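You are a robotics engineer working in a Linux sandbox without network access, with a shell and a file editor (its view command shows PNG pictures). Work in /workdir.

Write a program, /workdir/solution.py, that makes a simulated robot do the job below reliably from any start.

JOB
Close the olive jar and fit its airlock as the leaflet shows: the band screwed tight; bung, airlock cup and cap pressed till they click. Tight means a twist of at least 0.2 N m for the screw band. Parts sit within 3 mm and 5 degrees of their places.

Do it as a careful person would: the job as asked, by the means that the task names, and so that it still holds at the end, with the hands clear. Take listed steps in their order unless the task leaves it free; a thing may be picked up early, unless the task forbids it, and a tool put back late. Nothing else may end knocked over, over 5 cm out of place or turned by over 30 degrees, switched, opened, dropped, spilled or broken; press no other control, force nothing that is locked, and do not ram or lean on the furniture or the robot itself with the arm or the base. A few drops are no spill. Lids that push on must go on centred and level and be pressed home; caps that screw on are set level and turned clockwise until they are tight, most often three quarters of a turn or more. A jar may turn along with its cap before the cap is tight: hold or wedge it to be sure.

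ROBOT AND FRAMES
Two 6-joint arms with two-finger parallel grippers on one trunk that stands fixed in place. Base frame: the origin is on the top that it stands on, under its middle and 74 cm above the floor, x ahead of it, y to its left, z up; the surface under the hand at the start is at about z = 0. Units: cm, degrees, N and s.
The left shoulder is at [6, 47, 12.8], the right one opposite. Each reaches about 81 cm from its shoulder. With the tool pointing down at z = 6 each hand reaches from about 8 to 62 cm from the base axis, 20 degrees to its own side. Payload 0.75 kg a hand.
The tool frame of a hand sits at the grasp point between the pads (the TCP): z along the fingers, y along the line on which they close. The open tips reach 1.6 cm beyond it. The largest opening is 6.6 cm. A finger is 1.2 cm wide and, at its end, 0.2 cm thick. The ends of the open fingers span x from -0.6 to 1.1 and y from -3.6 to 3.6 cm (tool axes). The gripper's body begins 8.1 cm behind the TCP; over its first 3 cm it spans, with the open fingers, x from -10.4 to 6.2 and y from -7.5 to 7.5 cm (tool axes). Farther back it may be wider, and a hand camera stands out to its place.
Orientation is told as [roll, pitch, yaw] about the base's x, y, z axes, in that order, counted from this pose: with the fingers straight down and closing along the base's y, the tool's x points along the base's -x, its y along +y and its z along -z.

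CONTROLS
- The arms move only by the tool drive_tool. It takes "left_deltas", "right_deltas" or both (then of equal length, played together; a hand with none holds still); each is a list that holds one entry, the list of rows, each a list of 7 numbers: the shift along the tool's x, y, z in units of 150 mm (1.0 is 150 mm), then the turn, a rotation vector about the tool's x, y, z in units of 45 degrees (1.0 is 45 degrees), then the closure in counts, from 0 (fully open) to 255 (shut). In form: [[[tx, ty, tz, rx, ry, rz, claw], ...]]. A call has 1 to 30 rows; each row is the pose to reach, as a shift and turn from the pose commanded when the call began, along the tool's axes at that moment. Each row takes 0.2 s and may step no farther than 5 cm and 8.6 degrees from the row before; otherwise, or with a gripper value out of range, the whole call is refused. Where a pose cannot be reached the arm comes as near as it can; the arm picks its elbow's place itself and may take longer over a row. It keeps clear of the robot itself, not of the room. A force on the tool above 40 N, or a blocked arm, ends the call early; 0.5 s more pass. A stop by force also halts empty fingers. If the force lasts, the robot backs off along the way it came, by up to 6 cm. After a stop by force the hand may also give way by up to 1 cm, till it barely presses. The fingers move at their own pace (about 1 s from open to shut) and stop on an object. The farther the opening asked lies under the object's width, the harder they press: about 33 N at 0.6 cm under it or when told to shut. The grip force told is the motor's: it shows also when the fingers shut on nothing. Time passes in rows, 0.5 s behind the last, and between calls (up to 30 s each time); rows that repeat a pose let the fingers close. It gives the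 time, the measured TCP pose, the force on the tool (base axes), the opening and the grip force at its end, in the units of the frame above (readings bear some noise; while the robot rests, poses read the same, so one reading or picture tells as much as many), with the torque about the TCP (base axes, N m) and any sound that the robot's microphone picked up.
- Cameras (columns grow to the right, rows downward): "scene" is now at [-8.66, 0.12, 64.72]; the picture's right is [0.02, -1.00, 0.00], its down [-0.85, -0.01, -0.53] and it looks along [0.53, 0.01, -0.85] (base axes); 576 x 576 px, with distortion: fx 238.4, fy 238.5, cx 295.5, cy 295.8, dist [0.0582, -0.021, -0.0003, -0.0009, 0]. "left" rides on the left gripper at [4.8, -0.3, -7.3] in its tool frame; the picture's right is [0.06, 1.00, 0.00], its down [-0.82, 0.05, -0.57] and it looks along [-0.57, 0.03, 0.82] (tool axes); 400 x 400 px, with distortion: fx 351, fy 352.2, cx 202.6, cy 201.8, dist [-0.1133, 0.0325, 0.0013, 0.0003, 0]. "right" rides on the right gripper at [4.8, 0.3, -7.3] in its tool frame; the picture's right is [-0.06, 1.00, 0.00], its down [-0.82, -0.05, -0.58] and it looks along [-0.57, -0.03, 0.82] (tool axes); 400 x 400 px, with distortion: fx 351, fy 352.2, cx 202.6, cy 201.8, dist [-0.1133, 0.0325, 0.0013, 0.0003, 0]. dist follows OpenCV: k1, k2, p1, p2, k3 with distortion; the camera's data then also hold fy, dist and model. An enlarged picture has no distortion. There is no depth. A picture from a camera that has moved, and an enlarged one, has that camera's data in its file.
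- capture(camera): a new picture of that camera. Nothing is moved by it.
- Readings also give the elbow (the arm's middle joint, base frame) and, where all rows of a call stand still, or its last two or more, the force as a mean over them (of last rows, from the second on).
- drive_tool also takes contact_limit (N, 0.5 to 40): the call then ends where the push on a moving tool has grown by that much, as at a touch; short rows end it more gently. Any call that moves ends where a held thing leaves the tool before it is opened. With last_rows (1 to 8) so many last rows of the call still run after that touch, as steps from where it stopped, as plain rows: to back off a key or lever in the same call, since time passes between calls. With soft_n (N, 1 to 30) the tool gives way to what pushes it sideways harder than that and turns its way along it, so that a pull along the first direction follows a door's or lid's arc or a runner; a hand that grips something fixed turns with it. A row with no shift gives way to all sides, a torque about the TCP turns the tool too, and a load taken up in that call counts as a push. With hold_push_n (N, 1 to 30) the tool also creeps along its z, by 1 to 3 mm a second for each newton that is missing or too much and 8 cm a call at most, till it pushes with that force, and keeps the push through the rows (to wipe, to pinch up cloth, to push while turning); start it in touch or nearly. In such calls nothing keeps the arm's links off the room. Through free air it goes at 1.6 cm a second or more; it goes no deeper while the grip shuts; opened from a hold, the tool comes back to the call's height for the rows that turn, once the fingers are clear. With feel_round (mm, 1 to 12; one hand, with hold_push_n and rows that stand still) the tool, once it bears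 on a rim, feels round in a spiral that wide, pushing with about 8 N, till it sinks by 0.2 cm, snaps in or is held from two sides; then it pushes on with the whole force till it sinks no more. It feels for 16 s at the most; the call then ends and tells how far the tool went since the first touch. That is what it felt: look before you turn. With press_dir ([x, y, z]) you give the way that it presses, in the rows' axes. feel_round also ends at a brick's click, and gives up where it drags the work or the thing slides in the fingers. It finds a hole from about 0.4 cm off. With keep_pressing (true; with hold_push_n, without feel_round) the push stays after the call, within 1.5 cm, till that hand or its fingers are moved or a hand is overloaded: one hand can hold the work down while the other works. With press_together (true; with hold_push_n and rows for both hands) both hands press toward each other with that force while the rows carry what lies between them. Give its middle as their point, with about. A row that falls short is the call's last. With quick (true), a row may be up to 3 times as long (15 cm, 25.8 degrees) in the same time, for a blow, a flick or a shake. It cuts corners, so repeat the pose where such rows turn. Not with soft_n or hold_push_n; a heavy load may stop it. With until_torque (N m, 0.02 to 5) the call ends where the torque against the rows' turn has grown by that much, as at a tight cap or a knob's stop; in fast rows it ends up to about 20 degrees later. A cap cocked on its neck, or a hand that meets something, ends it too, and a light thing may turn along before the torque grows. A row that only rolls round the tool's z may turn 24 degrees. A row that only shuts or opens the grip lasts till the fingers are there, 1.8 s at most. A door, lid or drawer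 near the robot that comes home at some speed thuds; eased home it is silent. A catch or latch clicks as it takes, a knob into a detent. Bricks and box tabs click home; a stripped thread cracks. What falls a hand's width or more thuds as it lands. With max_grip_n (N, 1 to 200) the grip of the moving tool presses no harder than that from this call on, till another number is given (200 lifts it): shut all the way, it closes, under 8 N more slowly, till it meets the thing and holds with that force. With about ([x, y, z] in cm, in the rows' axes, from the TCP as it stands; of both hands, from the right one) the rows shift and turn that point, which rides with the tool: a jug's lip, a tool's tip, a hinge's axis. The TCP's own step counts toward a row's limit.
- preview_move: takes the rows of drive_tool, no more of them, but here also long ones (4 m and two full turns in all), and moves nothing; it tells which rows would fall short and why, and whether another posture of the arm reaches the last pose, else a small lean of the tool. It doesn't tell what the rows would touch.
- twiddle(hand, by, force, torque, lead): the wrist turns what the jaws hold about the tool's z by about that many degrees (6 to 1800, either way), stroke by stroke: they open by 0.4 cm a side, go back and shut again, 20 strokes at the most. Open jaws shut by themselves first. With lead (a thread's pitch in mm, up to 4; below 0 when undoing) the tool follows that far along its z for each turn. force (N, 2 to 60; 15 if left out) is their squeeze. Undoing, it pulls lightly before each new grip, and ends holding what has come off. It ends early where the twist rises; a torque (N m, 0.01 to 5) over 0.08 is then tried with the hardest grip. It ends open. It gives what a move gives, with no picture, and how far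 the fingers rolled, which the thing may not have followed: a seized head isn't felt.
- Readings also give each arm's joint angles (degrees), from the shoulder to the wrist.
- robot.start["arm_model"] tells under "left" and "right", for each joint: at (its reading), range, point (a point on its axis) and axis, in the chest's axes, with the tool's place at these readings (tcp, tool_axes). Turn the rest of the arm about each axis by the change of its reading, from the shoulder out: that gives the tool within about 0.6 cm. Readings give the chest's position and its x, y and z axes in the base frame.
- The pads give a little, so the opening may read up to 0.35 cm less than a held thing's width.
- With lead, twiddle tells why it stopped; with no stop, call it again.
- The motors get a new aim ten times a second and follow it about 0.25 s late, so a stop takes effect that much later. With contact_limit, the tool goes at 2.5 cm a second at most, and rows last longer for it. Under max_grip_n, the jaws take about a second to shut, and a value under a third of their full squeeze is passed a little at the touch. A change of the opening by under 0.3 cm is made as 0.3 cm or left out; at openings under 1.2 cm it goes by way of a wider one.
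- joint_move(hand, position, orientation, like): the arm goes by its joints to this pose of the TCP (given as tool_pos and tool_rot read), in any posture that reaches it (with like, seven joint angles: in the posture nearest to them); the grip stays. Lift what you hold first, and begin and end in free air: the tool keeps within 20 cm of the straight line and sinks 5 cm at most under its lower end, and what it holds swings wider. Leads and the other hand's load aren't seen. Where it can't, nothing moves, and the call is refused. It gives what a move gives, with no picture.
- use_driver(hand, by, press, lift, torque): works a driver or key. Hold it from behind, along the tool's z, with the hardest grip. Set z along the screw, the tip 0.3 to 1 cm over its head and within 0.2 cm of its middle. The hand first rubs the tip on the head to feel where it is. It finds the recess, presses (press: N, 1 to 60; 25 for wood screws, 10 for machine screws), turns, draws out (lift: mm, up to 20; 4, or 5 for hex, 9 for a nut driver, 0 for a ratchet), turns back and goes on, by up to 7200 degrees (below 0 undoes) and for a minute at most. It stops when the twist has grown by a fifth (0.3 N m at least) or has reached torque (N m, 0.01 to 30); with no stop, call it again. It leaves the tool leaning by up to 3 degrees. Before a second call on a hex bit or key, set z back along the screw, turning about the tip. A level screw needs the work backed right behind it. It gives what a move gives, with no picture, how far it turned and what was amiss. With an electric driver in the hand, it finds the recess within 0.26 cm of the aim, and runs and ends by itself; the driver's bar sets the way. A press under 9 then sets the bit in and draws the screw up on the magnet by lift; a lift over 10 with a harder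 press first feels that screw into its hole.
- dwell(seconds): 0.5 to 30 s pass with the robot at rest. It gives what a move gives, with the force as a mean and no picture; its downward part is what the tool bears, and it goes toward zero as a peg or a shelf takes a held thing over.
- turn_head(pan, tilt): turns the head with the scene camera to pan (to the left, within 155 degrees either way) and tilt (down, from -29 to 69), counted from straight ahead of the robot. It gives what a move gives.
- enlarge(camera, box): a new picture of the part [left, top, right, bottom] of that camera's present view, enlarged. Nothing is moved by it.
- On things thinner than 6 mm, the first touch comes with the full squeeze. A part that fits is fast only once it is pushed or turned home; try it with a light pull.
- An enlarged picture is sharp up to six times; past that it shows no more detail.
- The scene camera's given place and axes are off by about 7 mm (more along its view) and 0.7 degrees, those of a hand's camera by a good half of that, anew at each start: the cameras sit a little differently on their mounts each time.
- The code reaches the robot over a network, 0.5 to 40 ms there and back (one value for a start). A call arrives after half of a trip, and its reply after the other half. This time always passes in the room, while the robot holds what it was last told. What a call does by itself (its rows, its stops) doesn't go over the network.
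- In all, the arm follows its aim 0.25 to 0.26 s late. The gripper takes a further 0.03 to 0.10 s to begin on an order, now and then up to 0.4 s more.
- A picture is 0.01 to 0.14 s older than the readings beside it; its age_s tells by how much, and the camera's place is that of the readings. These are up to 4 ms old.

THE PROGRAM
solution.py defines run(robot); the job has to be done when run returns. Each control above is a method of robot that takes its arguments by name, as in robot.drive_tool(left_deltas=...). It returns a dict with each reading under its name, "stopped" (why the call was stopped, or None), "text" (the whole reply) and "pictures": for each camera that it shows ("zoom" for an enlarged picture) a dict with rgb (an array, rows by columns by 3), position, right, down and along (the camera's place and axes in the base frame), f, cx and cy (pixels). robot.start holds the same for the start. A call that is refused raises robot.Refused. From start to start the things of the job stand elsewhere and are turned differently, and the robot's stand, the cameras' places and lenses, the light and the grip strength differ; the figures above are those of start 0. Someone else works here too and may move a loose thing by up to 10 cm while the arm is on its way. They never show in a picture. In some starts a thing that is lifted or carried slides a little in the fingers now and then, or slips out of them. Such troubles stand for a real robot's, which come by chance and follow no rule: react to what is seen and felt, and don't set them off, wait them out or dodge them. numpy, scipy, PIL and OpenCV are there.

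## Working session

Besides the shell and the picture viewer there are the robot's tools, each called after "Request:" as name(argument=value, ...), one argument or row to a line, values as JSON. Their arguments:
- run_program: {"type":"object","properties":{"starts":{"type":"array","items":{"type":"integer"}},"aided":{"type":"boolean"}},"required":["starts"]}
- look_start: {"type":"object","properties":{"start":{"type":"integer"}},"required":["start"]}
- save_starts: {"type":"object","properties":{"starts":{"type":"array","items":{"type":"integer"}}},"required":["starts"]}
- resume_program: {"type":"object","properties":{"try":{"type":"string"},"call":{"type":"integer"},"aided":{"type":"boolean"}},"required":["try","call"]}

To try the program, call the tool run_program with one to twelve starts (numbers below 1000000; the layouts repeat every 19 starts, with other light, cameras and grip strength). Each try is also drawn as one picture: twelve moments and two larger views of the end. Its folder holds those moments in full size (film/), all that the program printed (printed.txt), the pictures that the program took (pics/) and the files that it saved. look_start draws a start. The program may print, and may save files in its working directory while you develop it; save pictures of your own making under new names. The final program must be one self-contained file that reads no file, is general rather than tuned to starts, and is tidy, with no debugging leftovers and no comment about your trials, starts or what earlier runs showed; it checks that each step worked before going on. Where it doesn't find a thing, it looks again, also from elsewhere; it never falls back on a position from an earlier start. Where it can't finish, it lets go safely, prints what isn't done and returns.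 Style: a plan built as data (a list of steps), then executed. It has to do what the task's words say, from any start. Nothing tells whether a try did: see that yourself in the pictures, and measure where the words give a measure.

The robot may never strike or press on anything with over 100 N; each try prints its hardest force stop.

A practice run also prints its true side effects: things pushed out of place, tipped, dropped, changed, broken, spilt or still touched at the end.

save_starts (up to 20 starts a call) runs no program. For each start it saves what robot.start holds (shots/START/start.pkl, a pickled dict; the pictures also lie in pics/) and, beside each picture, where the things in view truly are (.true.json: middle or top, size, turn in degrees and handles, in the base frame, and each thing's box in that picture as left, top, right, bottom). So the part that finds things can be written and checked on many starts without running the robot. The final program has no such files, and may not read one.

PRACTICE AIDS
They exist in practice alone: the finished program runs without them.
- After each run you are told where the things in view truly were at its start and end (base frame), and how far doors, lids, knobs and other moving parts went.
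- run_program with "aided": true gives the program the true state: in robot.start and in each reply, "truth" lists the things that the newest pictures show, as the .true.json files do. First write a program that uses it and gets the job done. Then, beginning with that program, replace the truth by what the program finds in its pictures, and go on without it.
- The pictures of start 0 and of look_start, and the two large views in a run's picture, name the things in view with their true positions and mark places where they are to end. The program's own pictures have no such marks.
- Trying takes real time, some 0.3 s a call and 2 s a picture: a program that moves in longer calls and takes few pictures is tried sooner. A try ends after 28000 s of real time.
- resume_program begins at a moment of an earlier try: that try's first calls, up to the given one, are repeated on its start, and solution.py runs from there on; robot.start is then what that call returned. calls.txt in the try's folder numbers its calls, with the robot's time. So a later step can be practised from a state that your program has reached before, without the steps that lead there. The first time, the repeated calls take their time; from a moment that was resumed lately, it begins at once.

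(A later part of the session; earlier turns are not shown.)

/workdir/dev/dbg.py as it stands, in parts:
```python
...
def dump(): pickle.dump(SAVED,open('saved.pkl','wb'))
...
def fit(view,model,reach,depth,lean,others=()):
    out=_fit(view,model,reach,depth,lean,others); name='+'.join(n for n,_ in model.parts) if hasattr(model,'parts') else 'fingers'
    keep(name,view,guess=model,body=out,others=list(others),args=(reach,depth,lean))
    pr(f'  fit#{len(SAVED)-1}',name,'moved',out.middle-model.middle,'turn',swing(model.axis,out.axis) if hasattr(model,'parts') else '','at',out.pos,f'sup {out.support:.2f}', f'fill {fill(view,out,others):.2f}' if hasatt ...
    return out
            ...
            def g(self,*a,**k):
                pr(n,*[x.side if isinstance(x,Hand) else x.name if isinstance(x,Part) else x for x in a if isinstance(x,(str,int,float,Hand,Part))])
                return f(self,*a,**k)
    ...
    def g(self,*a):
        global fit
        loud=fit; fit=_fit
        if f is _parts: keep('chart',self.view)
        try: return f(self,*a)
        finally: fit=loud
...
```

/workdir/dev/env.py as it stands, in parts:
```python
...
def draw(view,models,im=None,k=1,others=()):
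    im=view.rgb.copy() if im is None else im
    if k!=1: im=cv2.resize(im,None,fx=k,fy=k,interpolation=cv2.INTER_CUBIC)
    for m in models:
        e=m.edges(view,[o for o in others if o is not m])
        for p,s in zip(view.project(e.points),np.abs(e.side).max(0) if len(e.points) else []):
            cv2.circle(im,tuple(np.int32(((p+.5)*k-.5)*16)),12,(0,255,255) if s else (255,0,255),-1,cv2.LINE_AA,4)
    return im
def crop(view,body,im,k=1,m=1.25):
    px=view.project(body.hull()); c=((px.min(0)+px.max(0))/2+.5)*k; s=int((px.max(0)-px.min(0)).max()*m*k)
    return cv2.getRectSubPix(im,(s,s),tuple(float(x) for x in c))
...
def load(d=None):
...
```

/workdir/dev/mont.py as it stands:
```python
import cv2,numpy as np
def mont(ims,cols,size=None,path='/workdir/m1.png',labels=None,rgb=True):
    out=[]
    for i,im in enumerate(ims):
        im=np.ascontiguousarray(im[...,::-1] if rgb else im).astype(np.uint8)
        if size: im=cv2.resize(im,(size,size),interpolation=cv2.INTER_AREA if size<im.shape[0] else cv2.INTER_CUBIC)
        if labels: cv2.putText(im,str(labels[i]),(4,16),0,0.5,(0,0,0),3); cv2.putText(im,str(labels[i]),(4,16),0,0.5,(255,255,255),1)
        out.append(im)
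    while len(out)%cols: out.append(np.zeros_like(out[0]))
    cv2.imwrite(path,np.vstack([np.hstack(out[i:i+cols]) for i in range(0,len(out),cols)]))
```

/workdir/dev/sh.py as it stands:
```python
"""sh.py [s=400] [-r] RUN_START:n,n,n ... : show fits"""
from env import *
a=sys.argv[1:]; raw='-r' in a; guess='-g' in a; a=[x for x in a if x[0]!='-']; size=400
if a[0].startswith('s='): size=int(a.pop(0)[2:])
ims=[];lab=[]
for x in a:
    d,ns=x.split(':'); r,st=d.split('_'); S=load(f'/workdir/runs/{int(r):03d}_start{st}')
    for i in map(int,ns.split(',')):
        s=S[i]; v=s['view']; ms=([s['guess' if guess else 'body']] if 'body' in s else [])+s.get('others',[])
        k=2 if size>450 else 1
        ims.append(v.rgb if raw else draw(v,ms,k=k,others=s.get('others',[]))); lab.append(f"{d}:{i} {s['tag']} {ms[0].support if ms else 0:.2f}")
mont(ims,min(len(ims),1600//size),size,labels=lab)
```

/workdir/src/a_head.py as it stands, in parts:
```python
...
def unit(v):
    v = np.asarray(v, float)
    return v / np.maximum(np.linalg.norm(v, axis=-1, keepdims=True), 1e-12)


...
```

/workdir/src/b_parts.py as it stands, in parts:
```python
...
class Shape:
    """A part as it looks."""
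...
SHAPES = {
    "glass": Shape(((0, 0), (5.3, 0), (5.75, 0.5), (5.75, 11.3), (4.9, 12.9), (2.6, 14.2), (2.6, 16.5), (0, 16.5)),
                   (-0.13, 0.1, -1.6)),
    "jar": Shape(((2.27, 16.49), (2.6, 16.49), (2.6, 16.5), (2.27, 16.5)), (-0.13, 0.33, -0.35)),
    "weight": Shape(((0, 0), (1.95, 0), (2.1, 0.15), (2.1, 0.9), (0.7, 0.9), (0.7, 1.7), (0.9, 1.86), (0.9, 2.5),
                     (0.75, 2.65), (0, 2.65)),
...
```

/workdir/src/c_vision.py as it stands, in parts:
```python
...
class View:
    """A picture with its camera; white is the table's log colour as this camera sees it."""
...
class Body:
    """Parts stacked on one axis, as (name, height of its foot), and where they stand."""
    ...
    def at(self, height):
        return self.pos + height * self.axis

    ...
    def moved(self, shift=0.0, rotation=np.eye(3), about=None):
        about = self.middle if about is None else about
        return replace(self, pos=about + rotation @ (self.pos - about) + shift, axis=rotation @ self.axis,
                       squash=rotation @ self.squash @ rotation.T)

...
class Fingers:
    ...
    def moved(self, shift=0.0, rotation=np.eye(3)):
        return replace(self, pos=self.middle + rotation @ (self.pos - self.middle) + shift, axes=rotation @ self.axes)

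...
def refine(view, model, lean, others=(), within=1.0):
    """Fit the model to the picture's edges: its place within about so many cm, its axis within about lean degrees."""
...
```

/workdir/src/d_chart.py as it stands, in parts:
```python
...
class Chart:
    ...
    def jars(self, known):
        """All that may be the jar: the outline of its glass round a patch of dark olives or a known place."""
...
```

View /workdir/m1.png

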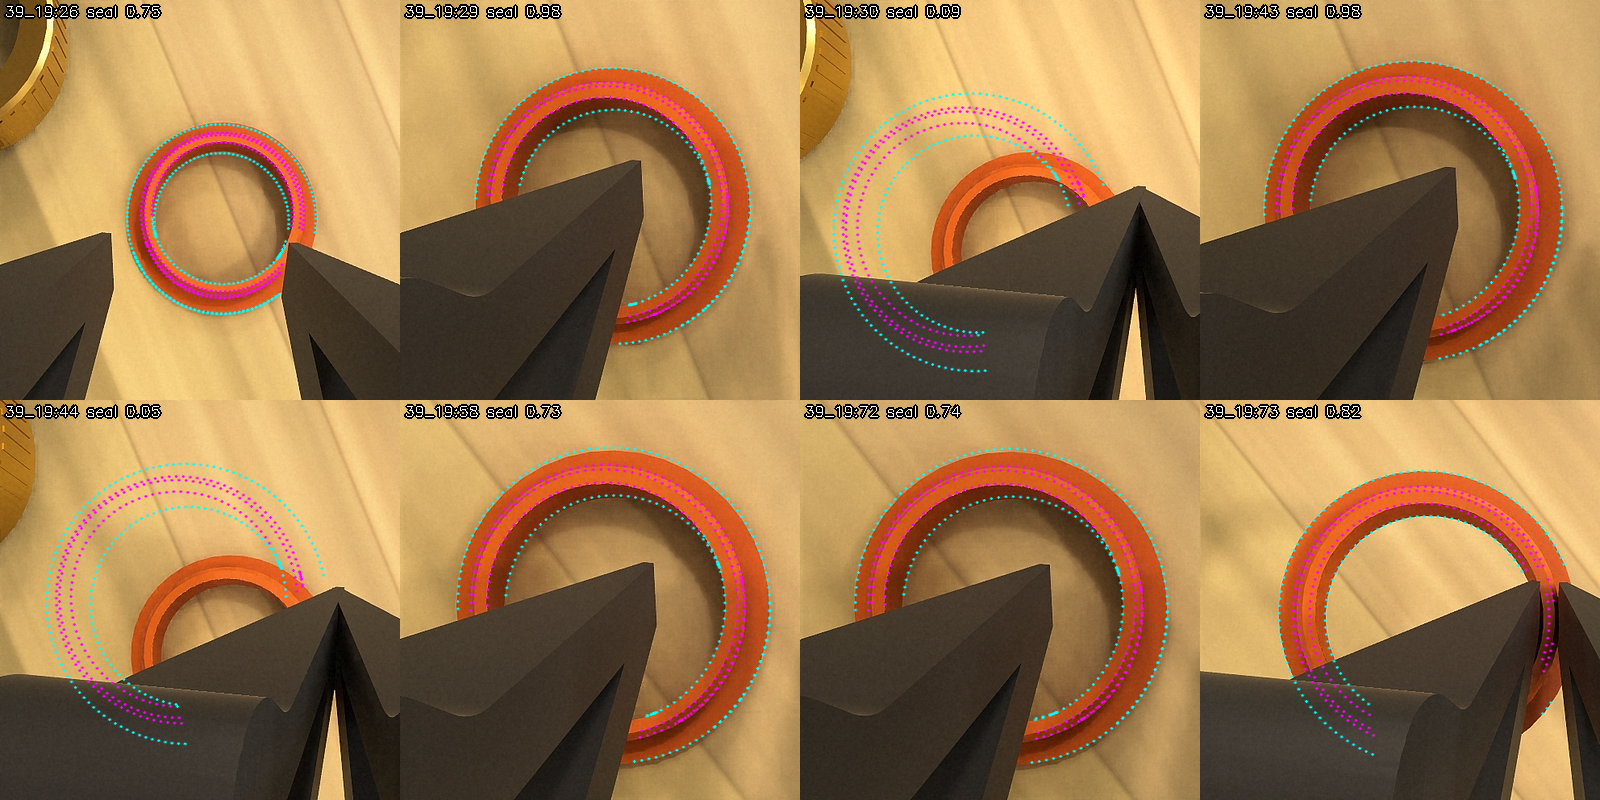

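```bash
cd /workdir/runs && ctx(){ n=$(grep -n "$2" $1/log.txt | head -1 | cut -d: -f1); sed -n "$((n-$3)),$((n+$4))p" $1/log.txt | cut -c1-210; }; echo "== 25"; ctx 039_start25 "TROUBLE" 22 45; echo "== 31"; ctx 039_start31 TROUBLE 32 25
```

```text
== 25
[20 55]   fit#9 weight moved [ 0.02 -0.06 -0.03] turn [ 0.23 -0.1   0.02] at [20.28  2.05 22.99] sup 0.90 fill 0.96 
[20 55]   fit#10 jar moved [0.34 0.19 0.34] turn [-1.77 -2.88  0.  ] at [24.72  3.22  0.36] sup 0.77 fill 0.98 rel [-3.3  -1.87  0.04]
[20 55] align left weight
[23 59]    TRUE weight [-0.5  0.5 19.6] tilt 3
[23 59]   fit#11 weight moved [0.   0.03 0.03] turn [ 0.01  0.15 -0.  ] at [23.47  3.92 18.23] sup 0.95 fill 0.98 
[23 59]   fit#12 jar moved [ 0.34 -0.19 -0.37] turn [-1.11  0.39  0.  ] at [23.62  3.54 -0.16] sup 0.66 fill 0.91 rel [-0.27  0.03  0.  ]
[25 62]    TRUE weight [-0.2  0.5 18.2] tilt 4
[25 62]   fit#13 weight moved [ 0.02 -0.    0.04] turn [-0.03 -0.08 -0.  ] at [23.78  4.01 16.87] sup 0.96 fill 0.98 
[25 62]   fit#14 jar moved [ 0.09 -0.06  0.01] turn [-0.01  0.    0.  ] at [23.86  3.91 -0.16] sup 0.66 fill 0.89 rel [-0.08  0.1   0.  ]
[31 73]    TRUE weight [-0.2  0.3 18.1] tilt 4
[31 73]   fit#15 weight moved [-0.01 -0.01 -0.04] turn [-0.01  0.15 -0.  ] at [23.82  3.8  16.74] sup 0.97 fill 0.98 
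[31 73]   fit#16 jar moved [ 0.01 -0.04 -0.1 ] turn [-0.    0.01  0.  ] at [23.87  3.87 -0.26] sup 0.66 fill 0.85 rel [-0.05 -0.07  0.  ]
[32 77] bear 3.92 0.0 went [ 0.24 -0.16 -3.71] F [4.5, -8.4, 14.0]
[33 77]    TRUE weight [ 0.   0.2 14.4] tilt 0
[33 77]   fit#17 weight moved [-0.08  0.07  0.03] turn [ 3.43  2.74 -0.01] at [23.95  3.77 13.06] sup 0.83 fill 0.85 rel [ 0.47 -0.54 -0.03]
[33 77]   fit#18 jar moved [ 0.17 -0.18 -0.28] turn [ 0.58  0.42 -0.  ] at [23.92  3.86 -0.54] sup 0.64 fill 0.73 rel [-0.07  0.04  0.  ]
[33 77] GAUGE weight held [ 0.08 -0.1   0.23] slant 3.6 sup 0.83 w 1.65
[36 81] in_place weight
[36 81] come_over weight
[38 83]   fit#19 weight moved [-0.02  0.01  0.2 ] turn [ 2.76  2.42 -0.  ] at [23.79  3.94 13.02] sup 0.90 fill 0.91 rel [ 0.64 -0.71 -0.03]
[38 83]   fit#20 jar moved [ 0.12 -0.26  0.09] turn [ 0.86  0.89 -0.  ] at [23.73  3.86 -0.16] sup 0.84 fill 0.94 rel [-0.14  0.28  0.  ]
[38 83] GAUGE weight free [-0.14  0.28  0.11] slant 2.4 sup 0.90 w 2.24
[38 83] TROUBLE the weight does not lie in its place
[38 83] start_afresh 0
[46 91] SURVEY jar[23.55  3.55]s0:0.96 lid[32.26 18.95]s0:0.98 cap[37.59 -0.75]s0:0.96 bung[11.61 10.4 ]s0:0.95 float[ 41.18 -31.39]s0:0.95 seal[11.02 26.8 ]s0:0.95 band[32.31 35.46]s0:0.94 cup[ 43.41 -11.88]s9
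[46 91] put weight
[46 91] in_place weight
[46 91] come_over weight
[48 114]   fit#24 jar+weight moved [ 0.1  -0.21 -0.33] turn [ 0.    0.01 -0.  ] at [23.97  3.66 -0.59] sup 0.63 fill 0.84 
[50 117]   fit#25 jar+weight moved [ 0.04 -0.1   0.3 ] turn [ 0.01  0.01 -0.  ] at [24.01  3.56 -0.29] sup 0.57 fill 0.85 
[50 117]   fit#26 jar moved [ 0.05 -0.11  0.28] turn [ 0.01  0.01 -0.  ] at [24.02  3.56 -0.31] sup 0.64 fill 0.97 
[51 117]   fit#27 weight moved [-0.17  0.35  0.24] turn [ 2.63  2.6  -0.  ] at [23.78  3.97 13.03] sup 0.87 fill 0.91 rel [ 0.84 -1.03 -0.03]
[51 117]   fit#28 jar moved [-0.03  0.09  0.17] turn [ 1.09  1.43 -0.  ] at [23.57  3.97 -0.12] sup 0.78 fill 0.98 rel [-0.12  0.26  0.01]
[51 117] GAUGE weight free [-0.12  0.25  0.07] slant 1.9 sup 0.87 w 2.86
[51 117] take left weight
[53 124]   fit#29 weight moved [-0.01  0.12 -0.04] turn [ 0.21 -0.17 -0.02] at [23.77  4.1  13.  ] sup 0.82 fill 0.89 
[55 126]   fit#30 weight moved [ 0.13 -0.18  0.07] turn [-0.1  -0.04  0.  ] at [23.9   3.92 13.06] sup 0.76 fill 0.87 
[57 128]   fit#31 weight moved [ 0.03 -0.02  0.04] turn [ 0.02  0.01 -0.  ] at [23.93  3.9  13.1 ] sup 0.80 fill 0.87 
[59 132] TROUBLE the fingers have missed the weight
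[59 132] start_afresh 0
[64 139]    TRUE weight [-0.2  0.1 14.4] tilt 0
[67 139] SURVEY jar[23.55  3.55]s0:0.94 lid[32.25 18.95]s0:0.97 cap[37.58 -0.75]s0:0.96 float[ 41.17 -31.39]s0:0.96 bung[11.61 10.4 ]s0:0.95 seal[11.02 26.8 ]s0:0.95 band[32.31 35.46]s0:0.94 cup[ 43.37 -11.88]s
[67 139] put weight
[67 139] in_place weight
[67 139] come_over weight
[69 167]   fit#35 jar+weight moved [-0.08  0.15 -0.19] turn [ 0.    0.01 -0.  ] at [23.93  3.7  -0.48] sup 0.58 fill 0.84 
[69 167]   fit#36 jar moved [-0.09  0.18 -0.12] turn [ 0.    0.01 -0.  ] at [23.92  3.74 -0.42] sup 0.63 fill 0.96 
[71 171]   fit#37 jar+weight moved [ 0.07 -0.12  0.28] turn [ 0.01  0.01 -0.  ] at [24.    3.59 -0.2 ] sup 0.58 fill 0.86 
[71 171]   fit#38 jar moved [ 0.07 -0.12  0.28] turn [ 0.    0.01 -0.  ] at [24.    3.58 -0.2 ] sup 0.68 fill 0.95 
[72 171]   fit#39 weight moved [-0.29  0.16  0.17] turn [ 2.56  2.55 -0.  ] at [23.66  3.8  13.05] sup 0.90 fill 0.92 rel [ 0.93 -0.81 -0.03]
[72 171]   fit#40 jar moved [-0.02  0.07  0.13] turn [ 1.09  1.49 -0.  ] at [23.56  3.97 -0.07] sup 0.79 fill 0.97 rel [-0.24  0.08  0.01]
[72 171] GAUGE weight free [-0.23  0.08  0.04] slant 1.8 sup 0.90 w 0.59
[72 171] put seal
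[72 171] take left seal
[74 181]   fit#41 seal moved [0.35 0.08 0.05] turn [ 2.63  2.49 -0.  ] at [11.35 26.89  0.05] sup 0.98 fill 0.91 
[76 183]   fit#42 seal moved [-0.11 -0.19  0.08] turn [-0.15  0.18 -0.  ] at [11.38 26.56  0.17] sup 0.99 fill 0.73 
[78 185]   fit#43 seal moved [0.02 0.01 0.01] turn [ 0.01 -0.02 -0.  ] at [11.4  26.58  0.17] sup 0.98 fill 0.73 
[82 190]   fit#44 seal moved [-0.04 -0.18 -0.04] turn [-0.26  0.23  0.01] at [11.19 26.92  4.37] sup 0.97 fill 0.59 
[82 190] approach left seal
[84 194]    TRUE seal [-5.9 -0.3 26. ] tilt 1
[84 194]   fit#45 seal moved [-0.03 -0.03  0.01] turn [ 0.01 -0.02  0.  ] at [18.29  3.1  25.61] sup 0.97 fill 0.90 
[84 194]   fit#46 jar moved [0.18 0.1  0.26] turn [ 0.29 -0.75  0.  ] at [24.4   3.77  0.06] sup 0.93 fill 0.94 rel [-5.78 -0.53  0.  ]
[84 194] align left seal
[87 200]    TRUE seal [ 0.   0.3 18.4] tilt 0
[87 200]   fit#47 seal moved [ 0.02  0.01 -0.01] turn [-0.02  0.02 -0.  ] at [24.12  3.67 18.02] sup 0.97 fill 0.87 
[87 200]   fit#48 jar moved [ 0.07 -0.18 -0.03] turn [-0.25  0.65  0.  ] at [23.92  3.37 -0.02] sup 0.90 fill 0.98 rel [-0.    0.22  0.  ]
[89 202]    TRUE seal [ 0.   0.1 17.4] tilt 0
[89 202]   fit#49 seal moved [-0.   -0.01  0.03] turn [ 0.03 -0.05  0.  ] at [24.12  3.44 16.97] sup 0.96 fill 0.88 
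== 31
[305 591]   fit#141 bung moved [0. 0. 0.] turn [0. 0. 0.] at [17.72 -6.89  0.39] sup 0.00 fill 0.00 rel [-0.02  0.18  0.  ]
[305 591] GAUGE cup free [-0.02  0.18  0.01] slant 1.6 sup 0.96 w 5.01
[305 591] click cup
[305 591] come_over cup
[306 595] press right 3.15 8.0
[310 600]   fit#142 cup moved [ 0.02  0.06 -0.03] turn [ 0.64  0.76 -0.  ] at [17.69 -6.79 18.26] sup 0.98 fill 0.87 
[311 603] bear 1.76 8.0 went [ 0.33 -0.18 -1.73] F [4.5, 4.3, 17.5]
[314 607] come_over cup
[315 609] press right 3.15 12.0
[318 612]    TRUE bung [-0.1  0.1 18.4] tilt 0
[318 612]   fit#143 cup moved [ 0.04  0.04 -0.  ] turn [ 0.51  0.77 -0.  ] at [17.71 -6.82 18.29] sup 0.97 fill 0.87 
[319 615] bear 1.76 12.0 went [ 0.27 -0.2  -1.77] F [2.5, 5.3, 23.8]
[322 619] come_over cup
[323 621] press right 3.15 16.0
[326 624]   fit#144 cup moved [ 0.04  0.04 -0.05] turn [ 0.53  0.84 -0.  ] at [17.71 -6.82 18.24] sup 0.96 fill 0.87 
[327 627] bear 2.04 16.0 went [-0.21 -0.34 -2.8 ] F [0.9, 5.5, 18.2]
[330 631] come_over cup
[331 633] press right 3.15 19.0
[335 638]    TRUE weight [-0.1 -0.1 14.4] tilt 0
[335 638]   fit#145 cup moved [ 0.02  0.04 -0.05] turn [ 0.52  0.82 -0.  ] at [17.69 -6.82 18.25] sup 0.97 fill 0.87 
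[336 641] bear 1.72 19.0 went [-0.21 -0.27 -2.55] F [0.0, 8.8, 21.8]
[339 645] come_over cup
[340 647] press right 3.15 22.0
[343 650]   fit#146 cup moved [ 0.01  0.09 -0.2 ] turn [ 0.64  0.73 -0.  ] at [17.69 -6.76 18.09] sup 0.97 fill 0.87 
[344 653] bear 2.13 22.0 went [-0.29 -0.38 -2.97] F [-2.0, 7.0, 21.1]
[347 658] come_over cup
[348 659] press right 3.15 25.0
[354 668]    TRUE seal [ 0.   0.1 16.3] tilt 0
[354 668]   fit#147 cup moved [ 0.    0.05 -0.04] turn [ 0.72  0.71 -0.  ] at [17.68 -6.79 18.25] sup 0.98 fill 0.88 
[358 674]   fit#148 cup moved [ 0.04 -0.    0.07] turn [ 0.05  0.02 -0.  ] at [17.72 -6.79 18.32] sup 0.98 fill 0.87 
[359 678] STOP stopped in row 12 (right hand): the force on the tool passed its limit at 40 N (the readings are from after the stop); the commanded pose is now the measured one
[359 678] TEXT heard: snap | stops so far: 1, the hardest at 40 N
[359 678] TROUBLE the right arm stopped in row 12 (right hand): the force on the tool passed its limit at 40 N (the readings are from after the stop); the commanded pose is now the measured one
[359 678] start_afresh 9
[360 679] TEXT stops so far: 1, the hardest at 40 N
[361 679] TEXT stops so far: 1, the hardest at 40 N
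[362 680] TEXT stops so far: 1, the hardest at 40 N
[363 684] TEXT stops so far: 1, the hardest at 40 N
[364 684]    TRUE cup [-0.1  0.1 21.4] tilt 0
[367 684] SURVEY jar[16.33 -6.97]s0:0.82 cap[40.8  -2.47]s0:0.96 float[ 22.68 -31.58]s0:0.95 fix 140
[367 684] put cup
[367 684] in_place cup
[367 684] come_over cup
[368 693] TEXT stops so far: 1, the hardest at 40 N
[369 693]   fit#152 bung+cup moved [ 0.09  0.07 -0.33] turn [ 0.02  0.03 -0.  ] at [17.8  -6.81  0.06] sup 0.81 fill 0.88 
[370 696] TEXT stops so far: 1, the hardest at 40 N
[371 697] TEXT stops so far: 1, the hardest at 40 N
[372 697]   fit#153 bung+cup moved [-0.04 -0.08  0.14] turn [ 0.01  0.   -0.  ] at [17.78 -6.9   0.2 ] sup 0.84 fill 0.82 
[373 697]   fit#154 cup moved [0.02 0.07 0.08] turn [ 1.49  0.21 -0.  ] at [17.79 -6.74 18.19] sup 0.97 fill 0.83 rel [ 0.06 -0.63 -0.01]
[373 697]   fit#155 bung moved [0. 0. 0.] turn [0. 0. 0.] at [17.78 -6.9   0.2 ] sup 0.00 fill 0.00 rel [0.01 0.16 0.  ]
[373 697] GAUGE cup free [0.01 0.16 0.08] slant 1.5 sup 0.97 w 3.71
[373 697] click cup
[373 697] put float
[373 697] take right float
[374 705] TEXT stops so far: 1, the hardest at 40 N
[375 705]   fit#156 float moved [ 2.25 -0.54  0.07] turn [ 1.22 -0.5   0.  ] at [ 24.95 -32.09   0.07] sup 0.99 fill 0.98 
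[376 707] TEXT stops so far: 1, the hardest at 40 N
[377 707]   fit#157 float moved [0.07 0.11 0.11] turn [-0.15  0.1   0.  ] at [ 24.93 -32.2    0.12] sup 0.97 fill 0.97 
```

```bash
cd /workdir/runs && for d in 035_* 039_*; do echo "$d: $(awk '/ click /{w=$4} /press /{h=$4} /\] put /{w=""} w=="cup"&&/bear/{printf "%s%s %s | ", substr(h,1,1), $5, substr($0,index($0,"bear")+5,5) substr($0,index($0,"went")+4)}' $d/log.txt | tr -s ' ' | sed 's/ F \[[^,]*,[^,]*,/ Fz/g')"; done
```

```text
035_start1: l8.0 1.72 [-0.01 0.04 -1.53] Fz 16.6] | l12.0 1.69 [-0.13 0.13 -1.56] Fz 20.9] | 
035_start11: r8.0 1.80 [ 0. -0.22 -1.56] Fz 20.8] | r12.0 1.78 [-0.05 -0.04 -1.64] Fz 17.1] | 
035_start13: l8.0 1.60 [-0.15 0.03 -1.31] Fz 20.3] | 
035_start15: r8.0 1.78 [-0.02 0.01 -1.52] Fz 22.1] | 
035_start18: l8.0 1.87 [-0.11 -0.16 -1.6 ] Fz 19.8] | 
035_start2: r8.0 1.73 [-0.06 0.17 -1.51] Fz 22.4] | r12.0 1.64 [-0.13 -0.03 -1.49] Fz 20.3] | 
035_start3: l8.0 1.56 [-0.12 0.2 -1.36] Fz 17.3] | l12.0 1.97 [-0.01 0.03 -1.75] Fz 22.3] | 
035_start4: l8.0 1.71 [ 0.03 -0.06 -1.46] Fz 19.0] | l12.0 1.70 [-0.13 0.02 -2.33] Fz 11.0] | l16.0 1.70 [-0.02 0.06 -1.5 ] Fz 30.0] | 
035_start5: l8.0 1.79 [ 0.02 -0.08 -1.63] Fz 21.6] | 
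035_start7: l8.0 1.70 [-0.11 0.21 -1.44] Fz 17.4] | 
035_start8: r8.0 1.75 [ 0.03 0.06 -1.5 ] Fz 21.5] | 
035_start9: l8.0 1.70 [ 0. 0.04 -1.54] Fz 18.8] | l12.0 1.77 [ 0.02 -0.04 -1.7 ] Fz 21.5] | 
039_start19: r8.0 1.92 [-0.02 -0.04 -1.6 ] Fz 17.4] | r12.0 1.63 [-0.16 -0.12 -1.34] Fz 25.2] | 
039_start20: l8.0 1.78 [-0.07 0.12 -1.59] Fz 18.3] | 
039_start22: l8.0 1.74 [ 0. 0.1 -1.44] Fz 17.6] | 
039_start25: l8.0 1.70 [-0.04 -0.11 -1.4 ] Fz 17.7] | l12.0 1.81 [-0.03 -0.06 -1.6 ] Fz 22.8] | 
039_start26: l8.0 2.17 [-0.15 -0.01 -2.5 ] Fz 17.2] | l12.0 1.71 [-0.21 0.1 -1.4 ] Fz 20.2] | 
039_start28: l8.0 1.83 [-0.08 -0.02 -1.6 ] Fz 22.5] | 
039_start29: r8.0 1.76 [-0.07 -0.01 -2.59] Fz 3.3] | r12.0 1.58 [-0.23 -0.06 -2.52] Fz 9.1] | r16.0 1.86 [ 0.1 -0.03 -1.64] Fz 30.7] | 
039_start31: r8.0 1.76 [ 0.33 -0.18 -1.73] Fz 17.5] | r12.0 1.76 [ 0.27 -0.2 -1.77] Fz 23.8] | r16.0 2.04 [-0.21 -0.34 -2.8 ] Fz 18.2] | r19.0 1.72 [-0.21 -0.27 -2.55] Fz 21.8] | r22.0 2.13 [-0.29 -0.38 -2.97] Fz 21.1] | 
039_start32: l8.0 1.48 [-0.14 0.04 -1.17] Fz 18.0] | 
039_start33: l8.0 1.50 [ 0.03 -0.01 -1.27] Fz 21.7] | 
039_start35: l8.0 1.78 [-0.34 -0.04 -2.51] Fz 4.5] | l12.0 1.71 [-0.05 -0.01 -1.49] Fz 18.5] | 
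039_start36: l8.0 1.72 [ 0.02 0.02 -1.5 ] Fz 22.5] | 
```

```bash
cd /workdir/dev && python3 sh.py s=400 39_25:10,12,16,18,20,19,28,46; sed -n 1,14p ../runs/039_start25/log.txt | cut -c1-200
```

```text
[0 0] start_afresh 0
[3 6]    TRUE JAR [23.5, 3.2, 8.3, -113.0, 0]
[6 6] SURVEY jar[23.55  3.54]s0:0.94 lid[32.26 18.95]s0:0.98 cap[37.59 -0.75]s0:0.96 float[ 41.18 -31.39]s0:0.96 bung[11.61 10.39]s0:0.95 seal[11.02 26.79]s0:0.95 band[32.31 35.46]s0:0.94 weight[41.46
[7 6]   fit#3 fingers moved [ 0.   -0.07 -0.02] turn  at [28.39 42.76 31.64] sup 0.99  
[8 6]   fit#4 fingers moved [-0.27 -0.15  0.02] turn  at [ 28.02 -43.2   31.81] sup 0.99  
[8 6] put weight
[8 6] take left weight
[10 40]   fit#5 weight moved [ 0.75 -0.38 -0.1 ] turn [-0.74  2.41  0.  ] at [42.15 39.5  -0.1 ] sup 0.98 fill 0.95 
[12 43]   fit#6 weight moved [-0.03 -0.04  0.02] turn [-0.02  0.03 -0.  ] at [42.56 39.59  0.  ] sup 0.98 fill 0.95 
[14 45]   fit#7 weight moved [ 0.04 -0.    0.01] turn [ 0.01 -0.01  0.  ] at [42.6  39.59  0.02] sup 0.98 fill 0.95 
[18 49]   fit#8 weight moved [-0.04 -0.04 -0.57] turn [-0.81 -0.97  0.03] at [41.88 39.57  2.76] sup 0.89 fill 0.96 
[18 49] approach left weight
[20 55]    TRUE weight [-4.  -1.3 24.4] tilt 4
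[20 55]   fit#9 weight moved [ 0.02 -0.06 -0.03] turn [ 0.23 -0.1   0.02] at [20.28  2.05 22.99] sup 0.90 fill 0.96 
```

View /workdir/m1.png

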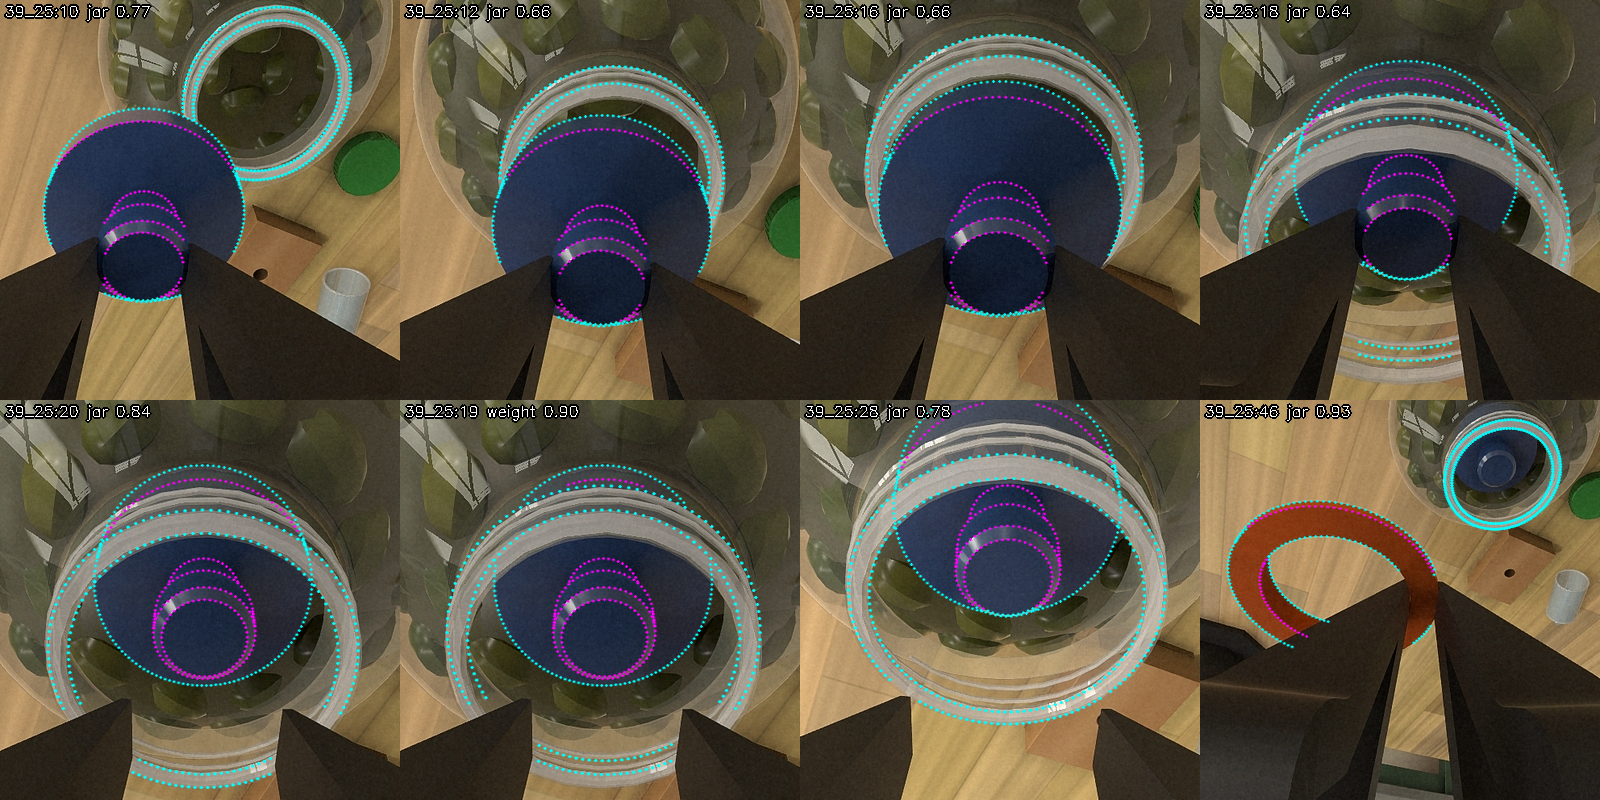

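```bash
cd /workdir/runs && for d in 035_* 039_*; do echo "$d $(grep TRUE $d/log.txt | sed 's/.*TRUE //' | tr ';' '\n' | grep weight | tail -1 | tr -s ' ') :: $(grep 'GAUGE weight' $d/log.txt | sed 's/.*weight //; s/slant.*//' | tr -s ' ' | tr '\n' ' ') :: $(awk '/put lid/{exit} / jar moved/{for(i=1;i<=NF;i++) if($i=="sup") printf "%s ", $(i+1)}' $d/log.txt)"; done
```

```text
035_start1 weight [ 0. 0.2 14.4] tilt 0 :: held [-0.01 0.16 0.02]  free [0.01 0.19 0. ]   :: 0.66 0.84 0.85 0.69 0.84 0.80 0.93 0.86 0.84 0.84 0.88 0.75 0.37 0.82 0.44 
035_start11 weight [-0.1 0. 14.4] tilt 0 :: held [-0. 0.01 0. ]  free [-0.03 0.04 0. ]   :: 0.79 0.80 0.85 0.84 0.82 0.89 0.90 0.91 0.82 0.91 0.90 0.90 0.69 0.21 0.31 
035_start13 weight [-0.1 0. 14.4] tilt 0 :: held [-0.07 -0.02 0.05]  free [-0.01 0.01 0.01]   :: 0.92 0.90 0.91 0.55 0.84 0.93 0.89 0.92 0.74 0.68 0.85 
035_start15 weight [ 0. 0. 14.4] tilt 0 :: held [0.09 0.03 0. ]  free [0.06 0.03 0. ]   :: 0.85 0.87 0.89 0.78 0.91 0.79 0.83 0.77 0.80 0.70 0.85 0.89 0.89 0.86 0.40 0.18 
035_start18 weight [ 0.1 -0.1 14.4] tilt 0 :: held [-0.03 -0.19 0.29]  free [ 0.09 -0.22 0. ]   :: 0.86 0.84 0.86 0.53 0.79 0.91 0.88 0.88 0.90 0.76 0.74 0.28 
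035_start2 weight [ 0.1 0.1 14.4] tilt 0 :: held [0.08 0.13 0.14]  free [0.07 0.13 0. ]   :: 0.71 0.82 0.88 0.77 0.89 0.69 0.77 0.93 0.93 0.96 0.86 0.69 
035_start3 weight [-0.2 0.1 14.4] tilt 0 :: held [-0.09 0.02 0.01]  free [-0.14 0.07 0. ]   :: 0.91 0.89 0.89 0.76 0.90 0.94 0.87 0.87 0.94 0.79 0.24 
035_start4 weight [-0.1 -0.1 14.4] tilt 0 :: held [-0.11 -0.14 0.07]  free [-0.1 -0.17 0. ]   :: 0.93 0.83 0.86 0.78 0.80 0.90 0.89 0.92 0.91 0.70 0.29 0.39 
035_start5 weight [ 0. -0.1 14.4] tilt 0 :: held [ 0.04 -0.08 0.03]  free [ 0.02 -0.11 0. ]   :: 0.93 0.85 0.87 0.77 0.81 0.90 0.91 0.82 0.72 0.49 0.37 
035_start7 weight [ 0.1 -0.1 14.4] tilt 0 :: held [ 0.1 -0.09 0.02]  free [ 0.14 -0.09 0. ]   :: 0.92 0.89 0.91 0.65 0.83 0.94 0.91 0.78 0.89 0.85 0.31 
035_start8 weight [-0.1 0. 14.4] tilt 0 :: held [-0.1 -0.02 0. ]  free [-0.11 -0.02 0. ]   :: 0.84 0.85 0.84 0.81 0.90 0.90 0.81 0.71 0.96 0.76 0.80 
035_start9 weight [-0.2 0.1 14.4] tilt 0 :: held [-0.06 -0.01 0.04]  free [-0.1 0.03 0. ]   :: 0.91 0.85 0.88 0.82 0.90 0.93 0.84 0.90 0.53 0.58 0.19 
039_start19 weight [ 0. 0.2 14.4] tilt 0 :: held [0.03 0.07 0. ]  free [-0.03 0.09 0. ]   :: 0.95 0.86 0.89 0.79 0.88 0.77 0.67 0.84 0.83 0.73 0.73 0.31 0.57 0.91 0.88 0.81 0.93 0.91 0.96 0.92 0.25 
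039_start20 weight [-0.1 0.2 14.4] tilt 0 :: held [-0.06 0. 0. ]  free [-0.1 0.03 0. ]   :: 0.65 0.46 0.82 0.85 0.85 0.81 0.90 0.96 0.86 0.92 0.98 0.92 0.37 
039_start22 weight [-0.2 0.1 14.4] tilt 0 :: held [-0.12 0.09 0. ]  free [-0.1 0.05 0. ]   :: 0.91 0.89 0.86 0.77 0.89 0.93 0.86 0.90 0.89 0.68 0.39 
039_start25 weight [-0.1 0. 14.4] tilt 0 :: held [ 0.08 -0.1 0.23]  free [-0.14 0.28 0.11]  free [-0.12 0.25 0.07]  free [-0.23 0.08 0.04]   :: 0.77 0.66 0.66 0.66 0.64 0.84 0.64 0.78 0.63 0.68 0.79 0.93 0.90 0.89 0.94 0.74 0.88 
039_start26 weight [ 0.2 0. 14.4] tilt 0 :: held [-0.03 -0.1 0.26]  free [0.04 0.05 0. ]   :: 0.46 0.95 0.93 0.92 0.65 0.83 0.95 0.87 0.85 0.77 0.68 0.73 
039_start28 weight [-0.1 0.1 14.4] tilt 0 :: held [-0.05 -0. 0.09]  free [-0.06 0.01 0. ]   :: 0.95 0.89 0.88 0.80 0.92 0.95 0.87 0.89 0.89 0.92 0.81 0.47 0.40 0.72 
039_start29 weight [-0.1 -0.1 14.4] tilt 0 :: held [-0.04 -0. 0.13]  free [-0.03 -0.1 0.01]   :: 0.86 0.68 0.65 0.63 0.73 0.81 0.89 0.83 0.93 0.87 0.87 0.26 
039_start31 weight [-0.1 -0.1 14.4] tilt 0 :: held [ 0.08 -0.18 0.07]  free [ 0.02 -0.16 0.04]   :: 0.89 0.88 0.84 0.67 0.86 0.87 0.84 0.93 0.88 0.60 0.16 0.31 
039_start32 weight [ 0.1 0. 14.4] tilt 0 :: held [ 0.05 -0.09 0.12]  free [0.09 0.01 0. ]   :: 0.93 0.84 0.87 0.62 0.88 0.92 0.88 0.91 0.66 0.79 0.33 
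039_start33 weight [-0.1 0. 14.4] tilt 0 :: held [-0.1 -0.11 0.02]  free [-0.05 -0.01 0. ]   :: 0.85 0.86 0.87 0.82 0.87 0.86 0.90 0.92 0.91 0.92 0.78 0.52 
039_start35 weight [-0.1 0.1 14.4] tilt 0 :: held [-0.04 0.02 0. ]  free [-0.03 -0.02 0. ]   :: 0.80 0.89 0.85 0.77 0.87 0.90 0.87 0.85 0.92 0.92 0.71 0.29 
039_start36 weight [ 0.1 0. 14.4] tilt 0 :: held [ 0.01 -0.17 0.02]  free [ 0.05 -0.05 0. ]   :: 0.86 0.83 0.84 0.81 0.88 0.91 0.78 0.57 0.61 0.69 0.59 0.14 0.69 
```

```bash
cd /workdir/dev && cat > t26.py <<'EOF'
from env import *
import pickle
D=[]
for d in sorted(glob.glob('/workdir/runs/035_*')+glob.glob('/workdir/runs/039_*')):
    for i,s in enumerate(load(d)):
        if s['tag']=='jar' and s['body'].support>0.4: D.append((d.split('/')[-1],i,s))
print(len(D)); pickle.dump([(a,i,dict(s,view=dict(vars(s['view'])),guess=vars(s['guess']),body=vars(s['body']),others=[vars(o) for o in s['others']])) for a,i,s in D],open('/tmp/jars.pkl','wb'))
old=SHAPES['jar']
new=Shape(((2.27,16.48),(2.6,16.5),(2.27,16.5),(2.27,16.49)),old.tint)
ims=[];lab=[]
t=time.time()
for a,i,s in D:
    SHAPES['jar']=new
    b=fit(s['view'],s['guess'],*s['args'],s['others'])
    dd=b.at(16.5)-s['body'].at(16.5)
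    if np.linalg.norm(dd)>0.12:
        print(a,i,dd,f"{s['body'].support:.2f} -> {b.support:.2f}")
        for m in (s['body'],b):
            ims.append(crop(s['view'],m,draw(s['view'],[m],k=2,others=s['others']),2)); lab.append(f"{a[1:3]}_{a[9:]}:{i} {m.support:.2f}")
print(time.time()-t)
mont(ims[:48],8,250,labels=lab[:48])
EOF
python3 t26.py
```

```text
287
035_start1 10 [-0.19  0.03  0.14] 0.66 -> 0.85
035_start1 12 [ 0.   -0.09 -0.16] 0.84 -> 0.83
035_start1 18 [ 0.05 -0.09 -0.24] 0.84 -> 0.76
035_start1 28 [-0.02  0.03  0.29] 0.86 -> 0.78
035_start1 30 [ 0.07 -0.07 -0.23] 0.84 -> 0.91
035_start1 34 [-0.18  0.14 -0.51] 0.88 -> 0.62
035_start1 42 [-0.32  0.4   0.94] 0.82 -> 0.40
035_start1 46 [ 0.47  0.07 -0.34] 0.44 -> 0.04
035_start11 10 [-0.02  0.05 -0.21] 0.79 -> 0.82
035_start11 35 [-0.19  0.47 -0.31] 0.90 -> 0.73
035_start11 37 [-0.16  0.22  0.3 ] 0.69 -> 0.61
035_start13 22 [ 0.23 -0.25 -0.43] 0.55 -> 0.57
035_start13 36 [-0.35  0.46 -0.16] 0.74 -> 0.62
035_start13 38 [-0.17  0.06  0.15] 0.68 -> 0.48
035_start15 16 [ 0.08  0.11 -0.3 ] 0.78 -> 0.85
035_start15 29 [ 0.08 -0.08 -0.07] 0.79 -> 0.95
035_start15 31 [-0.1   0.08 -0.16] 0.83 -> 0.74
035_start15 33 [0.06 0.15 0.21] 0.77 -> 0.70
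035_start15 35 [ 0.04 -0.1  -0.41] 0.80 -> 0.73
035_start15 37 [ 0.01 -0.03 -0.2 ] 0.70 -> 0.60
035_start15 52 [-0.06  0.47 -0.35] 0.86 -> 0.68
035_start15 54 [0.02 0.09 0.12] 0.40 -> 0.21
035_start18 10 [ 0.45 -0.31 -0.81] 0.86 -> 0.68
035_start18 23 [ 0.29 -0.33 -0.4 ] 0.53 -> 0.67
035_start18 39 [-0.   -0.01 -0.13] 0.88 -> 0.85
035_start18 45 [ 0.03  0.34 -0.34] 0.76 -> 0.49
035_start18 47 [0.07 0.16 0.12] 0.74 -> 0.67
035_start2 31 [-0.26 -0.03  0.24] 0.69 -> 0.70
035_start2 37 [ 0.05 -0.09 -0.2 ] 0.93 -> 0.87
035_start2 39 [-0.09  0.11 -0.69] 0.96 -> 0.58
035_start2 41 [-0.17  0.09  0.18] 0.86 -> 0.60
035_start2 45 [-0.16  0.2   0.4 ] 0.69 -> 0.54
035_start3 10 [ 0.06 -0.02 -0.27] 0.91 -> 0.88
035_start3 16 [ 0.08 -0.09 -0.29] 0.76 -> 0.85
035_start3 26 [-0.   -0.03 -0.13] 0.87 -> 0.81
035_start3 30 [-0.04  0.2  -0.41] 0.94 -> 0.71
035_start3 32 [-0.05  0.22 -0.44] 0.79 -> 0.71
035_start4 29 [-0.08  0.55 -0.01] 0.91 -> 0.64
035_start4 31 [-0.04  0.28  0.43] 0.70 -> 0.72
035_start5 32 [ 0.01  0.52 -0.16] 0.72 -> 0.69
035_start7 10 [ 0.1  -0.03 -0.2 ] 0.92 -> 0.83
035_start7 16 [ 0.2  -0.23 -0.37] 0.65 -> 0.57
035_start7 30 [ 0.04 -0.07 -0.13] 0.78 -> 0.76
035_start7 34 [-0.3   0.6   0.26] 0.85 -> 0.65
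035_start8 23 [ 0.03  0.05 -0.26] 0.81 -> 0.82
035_start8 35 [-0.02  0.1   0.18] 0.71 -> 0.77
035_start8 37 [-0.02  0.53 -0.17] 0.96 -> 0.61
035_start8 39 [0.01 0.09 0.14] 0.76 -> 0.66
035_start8 42 [-0.08  0.5   0.98] 0.80 -> 0.40
035_start9 38 [ 0.07  0.03 -0.4 ] 0.58 -> 0.63
039_start19 16 [ 0.06  0.06 -0.13] 0.79 -> 0.87
039_start19 82 [ 0.11 -0.1  -0.07] 0.77 -> 0.91
039_start19 84 [ 0.11 -0.35 -0.07] 0.67 -> 0.85
039_start19 90 [-0.01  0.01 -0.35] 0.73 -> 0.61
039_start19 117 [ 0.16  0.15 -0.41] 0.91 -> 0.86
039_start19 119 [-0.29 -0.42 -0.18] 0.96 -> 0.67
039_start19 121 [-0.16 -0.52 -0.06] 0.92 -> 0.60
039_start20 19 [ 0.48 -0.37  0.51] 0.65 -> 0.24
039_start20 29 [ 0.11 -0.07 -0.45] 0.82 -> 0.89
039_start20 35 [ 0.1  -0.07 -0.31] 0.81 -> 0.83
039_start20 44 [-0.   -0.02 -0.14] 0.86 -> 0.86
039_start20 48 [-0.05  0.29 -0.35] 0.98 -> 0.65
039_start20 50 [ 0.03 -0.07  0.64] 0.92 -> 0.58
039_start22 9 [ 0.06 -0.01 -0.27] 0.91 -> 0.87
039_start22 15 [ 0.08 -0.09 -0.28] 0.77 -> 0.81
039_start22 28 [-0.2   0.39 -0.25] 0.89 -> 0.59
039_start22 30 [-0.23  0.38 -0.25] 0.68 -> 0.74
039_start25 10 [ 0.26 -0.13 -0.44] 0.77 -> 0.84
039_start25 12 [ 0.1  -0.18  0.31] 0.66 -> 0.91
039_start25 16 [ 0.09 -0.2   0.28] 0.66 -> 0.86
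039_start25 18 [ 0.15 -0.25  0.31] 0.64 -> 0.79
039_start25 36 [-0.07  0.15  0.33] 0.63 -> 0.73
039_start25 50 [ 0.03 -0.09 -0.14] 0.89 -> 0.90
039_start25 52 [-0.03  0.61 -0.21] 0.94 -> 0.65
039_start25 54 [-0.06  0.64  0.01] 0.74 -> 0.71
039_start26 9 [-0.05  0.4   0.19] 0.46 -> 0.94
039_start26 24 [ 0.39 -0.31 -0.47] 0.65 -> 0.65
039_start26 38 [-0.03  0.1   0.14] 0.77 -> 0.74
039_start26 43 [-0.23  0.27  0.01] 0.73 -> 0.54
039_start28 30 [-0.36  0.42  0.06] 0.92 -> 0.65
039_start28 32 [-0.29  0.43  0.02] 0.81 -> 0.69
039_start28 35 [-0.21  0.15 -0.17] 0.47 -> 0.79
039_start28 38 [-1.13 -0.68  0.02] 0.40 -> 0.35
039_start28 41 [-0.16  0.1   0.06] 0.72 -> 0.73
039_start29 13 [ 0.05 -0.21  0.46] 0.68 -> 0.92
039_start29 15 [ 0.02  0.03 -0.15] 0.65 -> 0.50
039_start29 17 [-0.   -0.02  0.18] 0.63 -> 0.60
039_start29 19 [-0.01  0.44 -0.26] 0.73 -> 0.62
039_start29 32 [-0.11 -0.22 -0.46] 0.87 -> 0.66
039_start31 9 [ 0.   -0.09 -0.31] 0.89 -> 0.79
039_start31 24 [ 0.   -0.02 -0.14] 0.84 -> 0.84
039_start31 30 [-0.09  0.27 -0.36] 0.60 -> 0.38
039_start32 23 [-0.17  0.25 -0.06] 0.62 -> 0.61
039_start32 37 [-0.31  0.5   0.07] 0.66 -> 0.59
039_start32 39 [-0.16  0.07  0.14] 0.79 -> 0.55
039_start33 27 [ 0.03 -0.16 -0.29] 0.92 -> 0.88
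039_start33 31 [ 0.01  0.49 -0.13] 0.92 -> 0.63
039_start33 33 [0.06 0.23 0.33] 0.78 -> 0.58
039_start33 37 [-0.17  0.39  0.75] 0.52 -> 0.41
039_start35 15 [ 0.08 -0.12 -0.23] 0.77 -> 0.75
039_start35 31 [-0.02  0.58 -0.06] 0.92 -> 0.61
039_start35 33 [0.05 0.19 0.22] 0.71 -> 0.75
039_start36 10 [ 0.03 -0.02 -0.12] 0.86 -> 0.91
039_start36 16 [ 0.03 -0.05 -0.12] 0.81 -> 0.90
039_start36 31 [-0.02  0.46 -0.21] 0.69 -> 0.63
039_start36 33 [-0.12  0.21  0.28] 0.59 -> 0.65
039_start36 39 [0.14 0.15 0.3 ] 0.69 -> 0.61
113.16431617736816
```

```bash
cd /workdir/dev && cat > t27.py <<'EOF'
from env import *
import pickle
D=pickle.load(open('/tmp/jars.pkl','rb'))
ims=[];lab=[]
for a,i,s in D:
    v=View.__new__(View); v.__dict__.update(s['view']); b=Body(**s['body']); g=Body(**s['guess']); O=[Body(**o) for o in s['others']]
    if not 0.4<b.support<0.8: continue
    reach,rise,lean=s['args']; ray=unit(b.middle-v.eye)
    base=replace(b,axis=g.axis,pos=b.middle-16.495*g.axis)
    c=max((refine(v,base.moved(k*ray),lean,O,min(reach/2,1.)) for k in(-.4,.4)),key=lambda m:m.support)
    dd=c.middle-b.middle
    if c.support>b.support+0.08:
        print(a,i,dd,f"{b.support:.2f} -> {c.support:.2f}")
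        for m in (b,c):
            ims.append(crop(v,m,draw(v,[m],k=2,others=O),2)); lab.append(f"{a[1:3]}_{a[9:]}:{i} {m.support:.2f}")
mont(ims[:24],6,266,labels=lab[:24])
EOF
python3 t27.py
```

```text
035_start1 10 [-0.25  0.02  0.43] 0.66 -> 0.92
035_start15 29 [ 0.07 -0.08 -0.06] 0.79 -> 0.94
035_start15 37 [-0.   -0.08  0.25] 0.70 -> 0.92
035_start2 31 [-0.45  0.22  0.8 ] 0.69 -> 0.95
035_start3 32 [0.   0.15 0.36] 0.79 -> 0.91
035_start9 36 [ 0.19 -0.07 -0.08] 0.53 -> 0.61
039_start19 82 [ 0.11 -0.1  -0.08] 0.77 -> 0.92
039_start19 103 [-0.15 -0.09  0.18] 0.57 -> 0.67
039_start20 19 [-0.17  0.43  0.73] 0.65 -> 0.75
```

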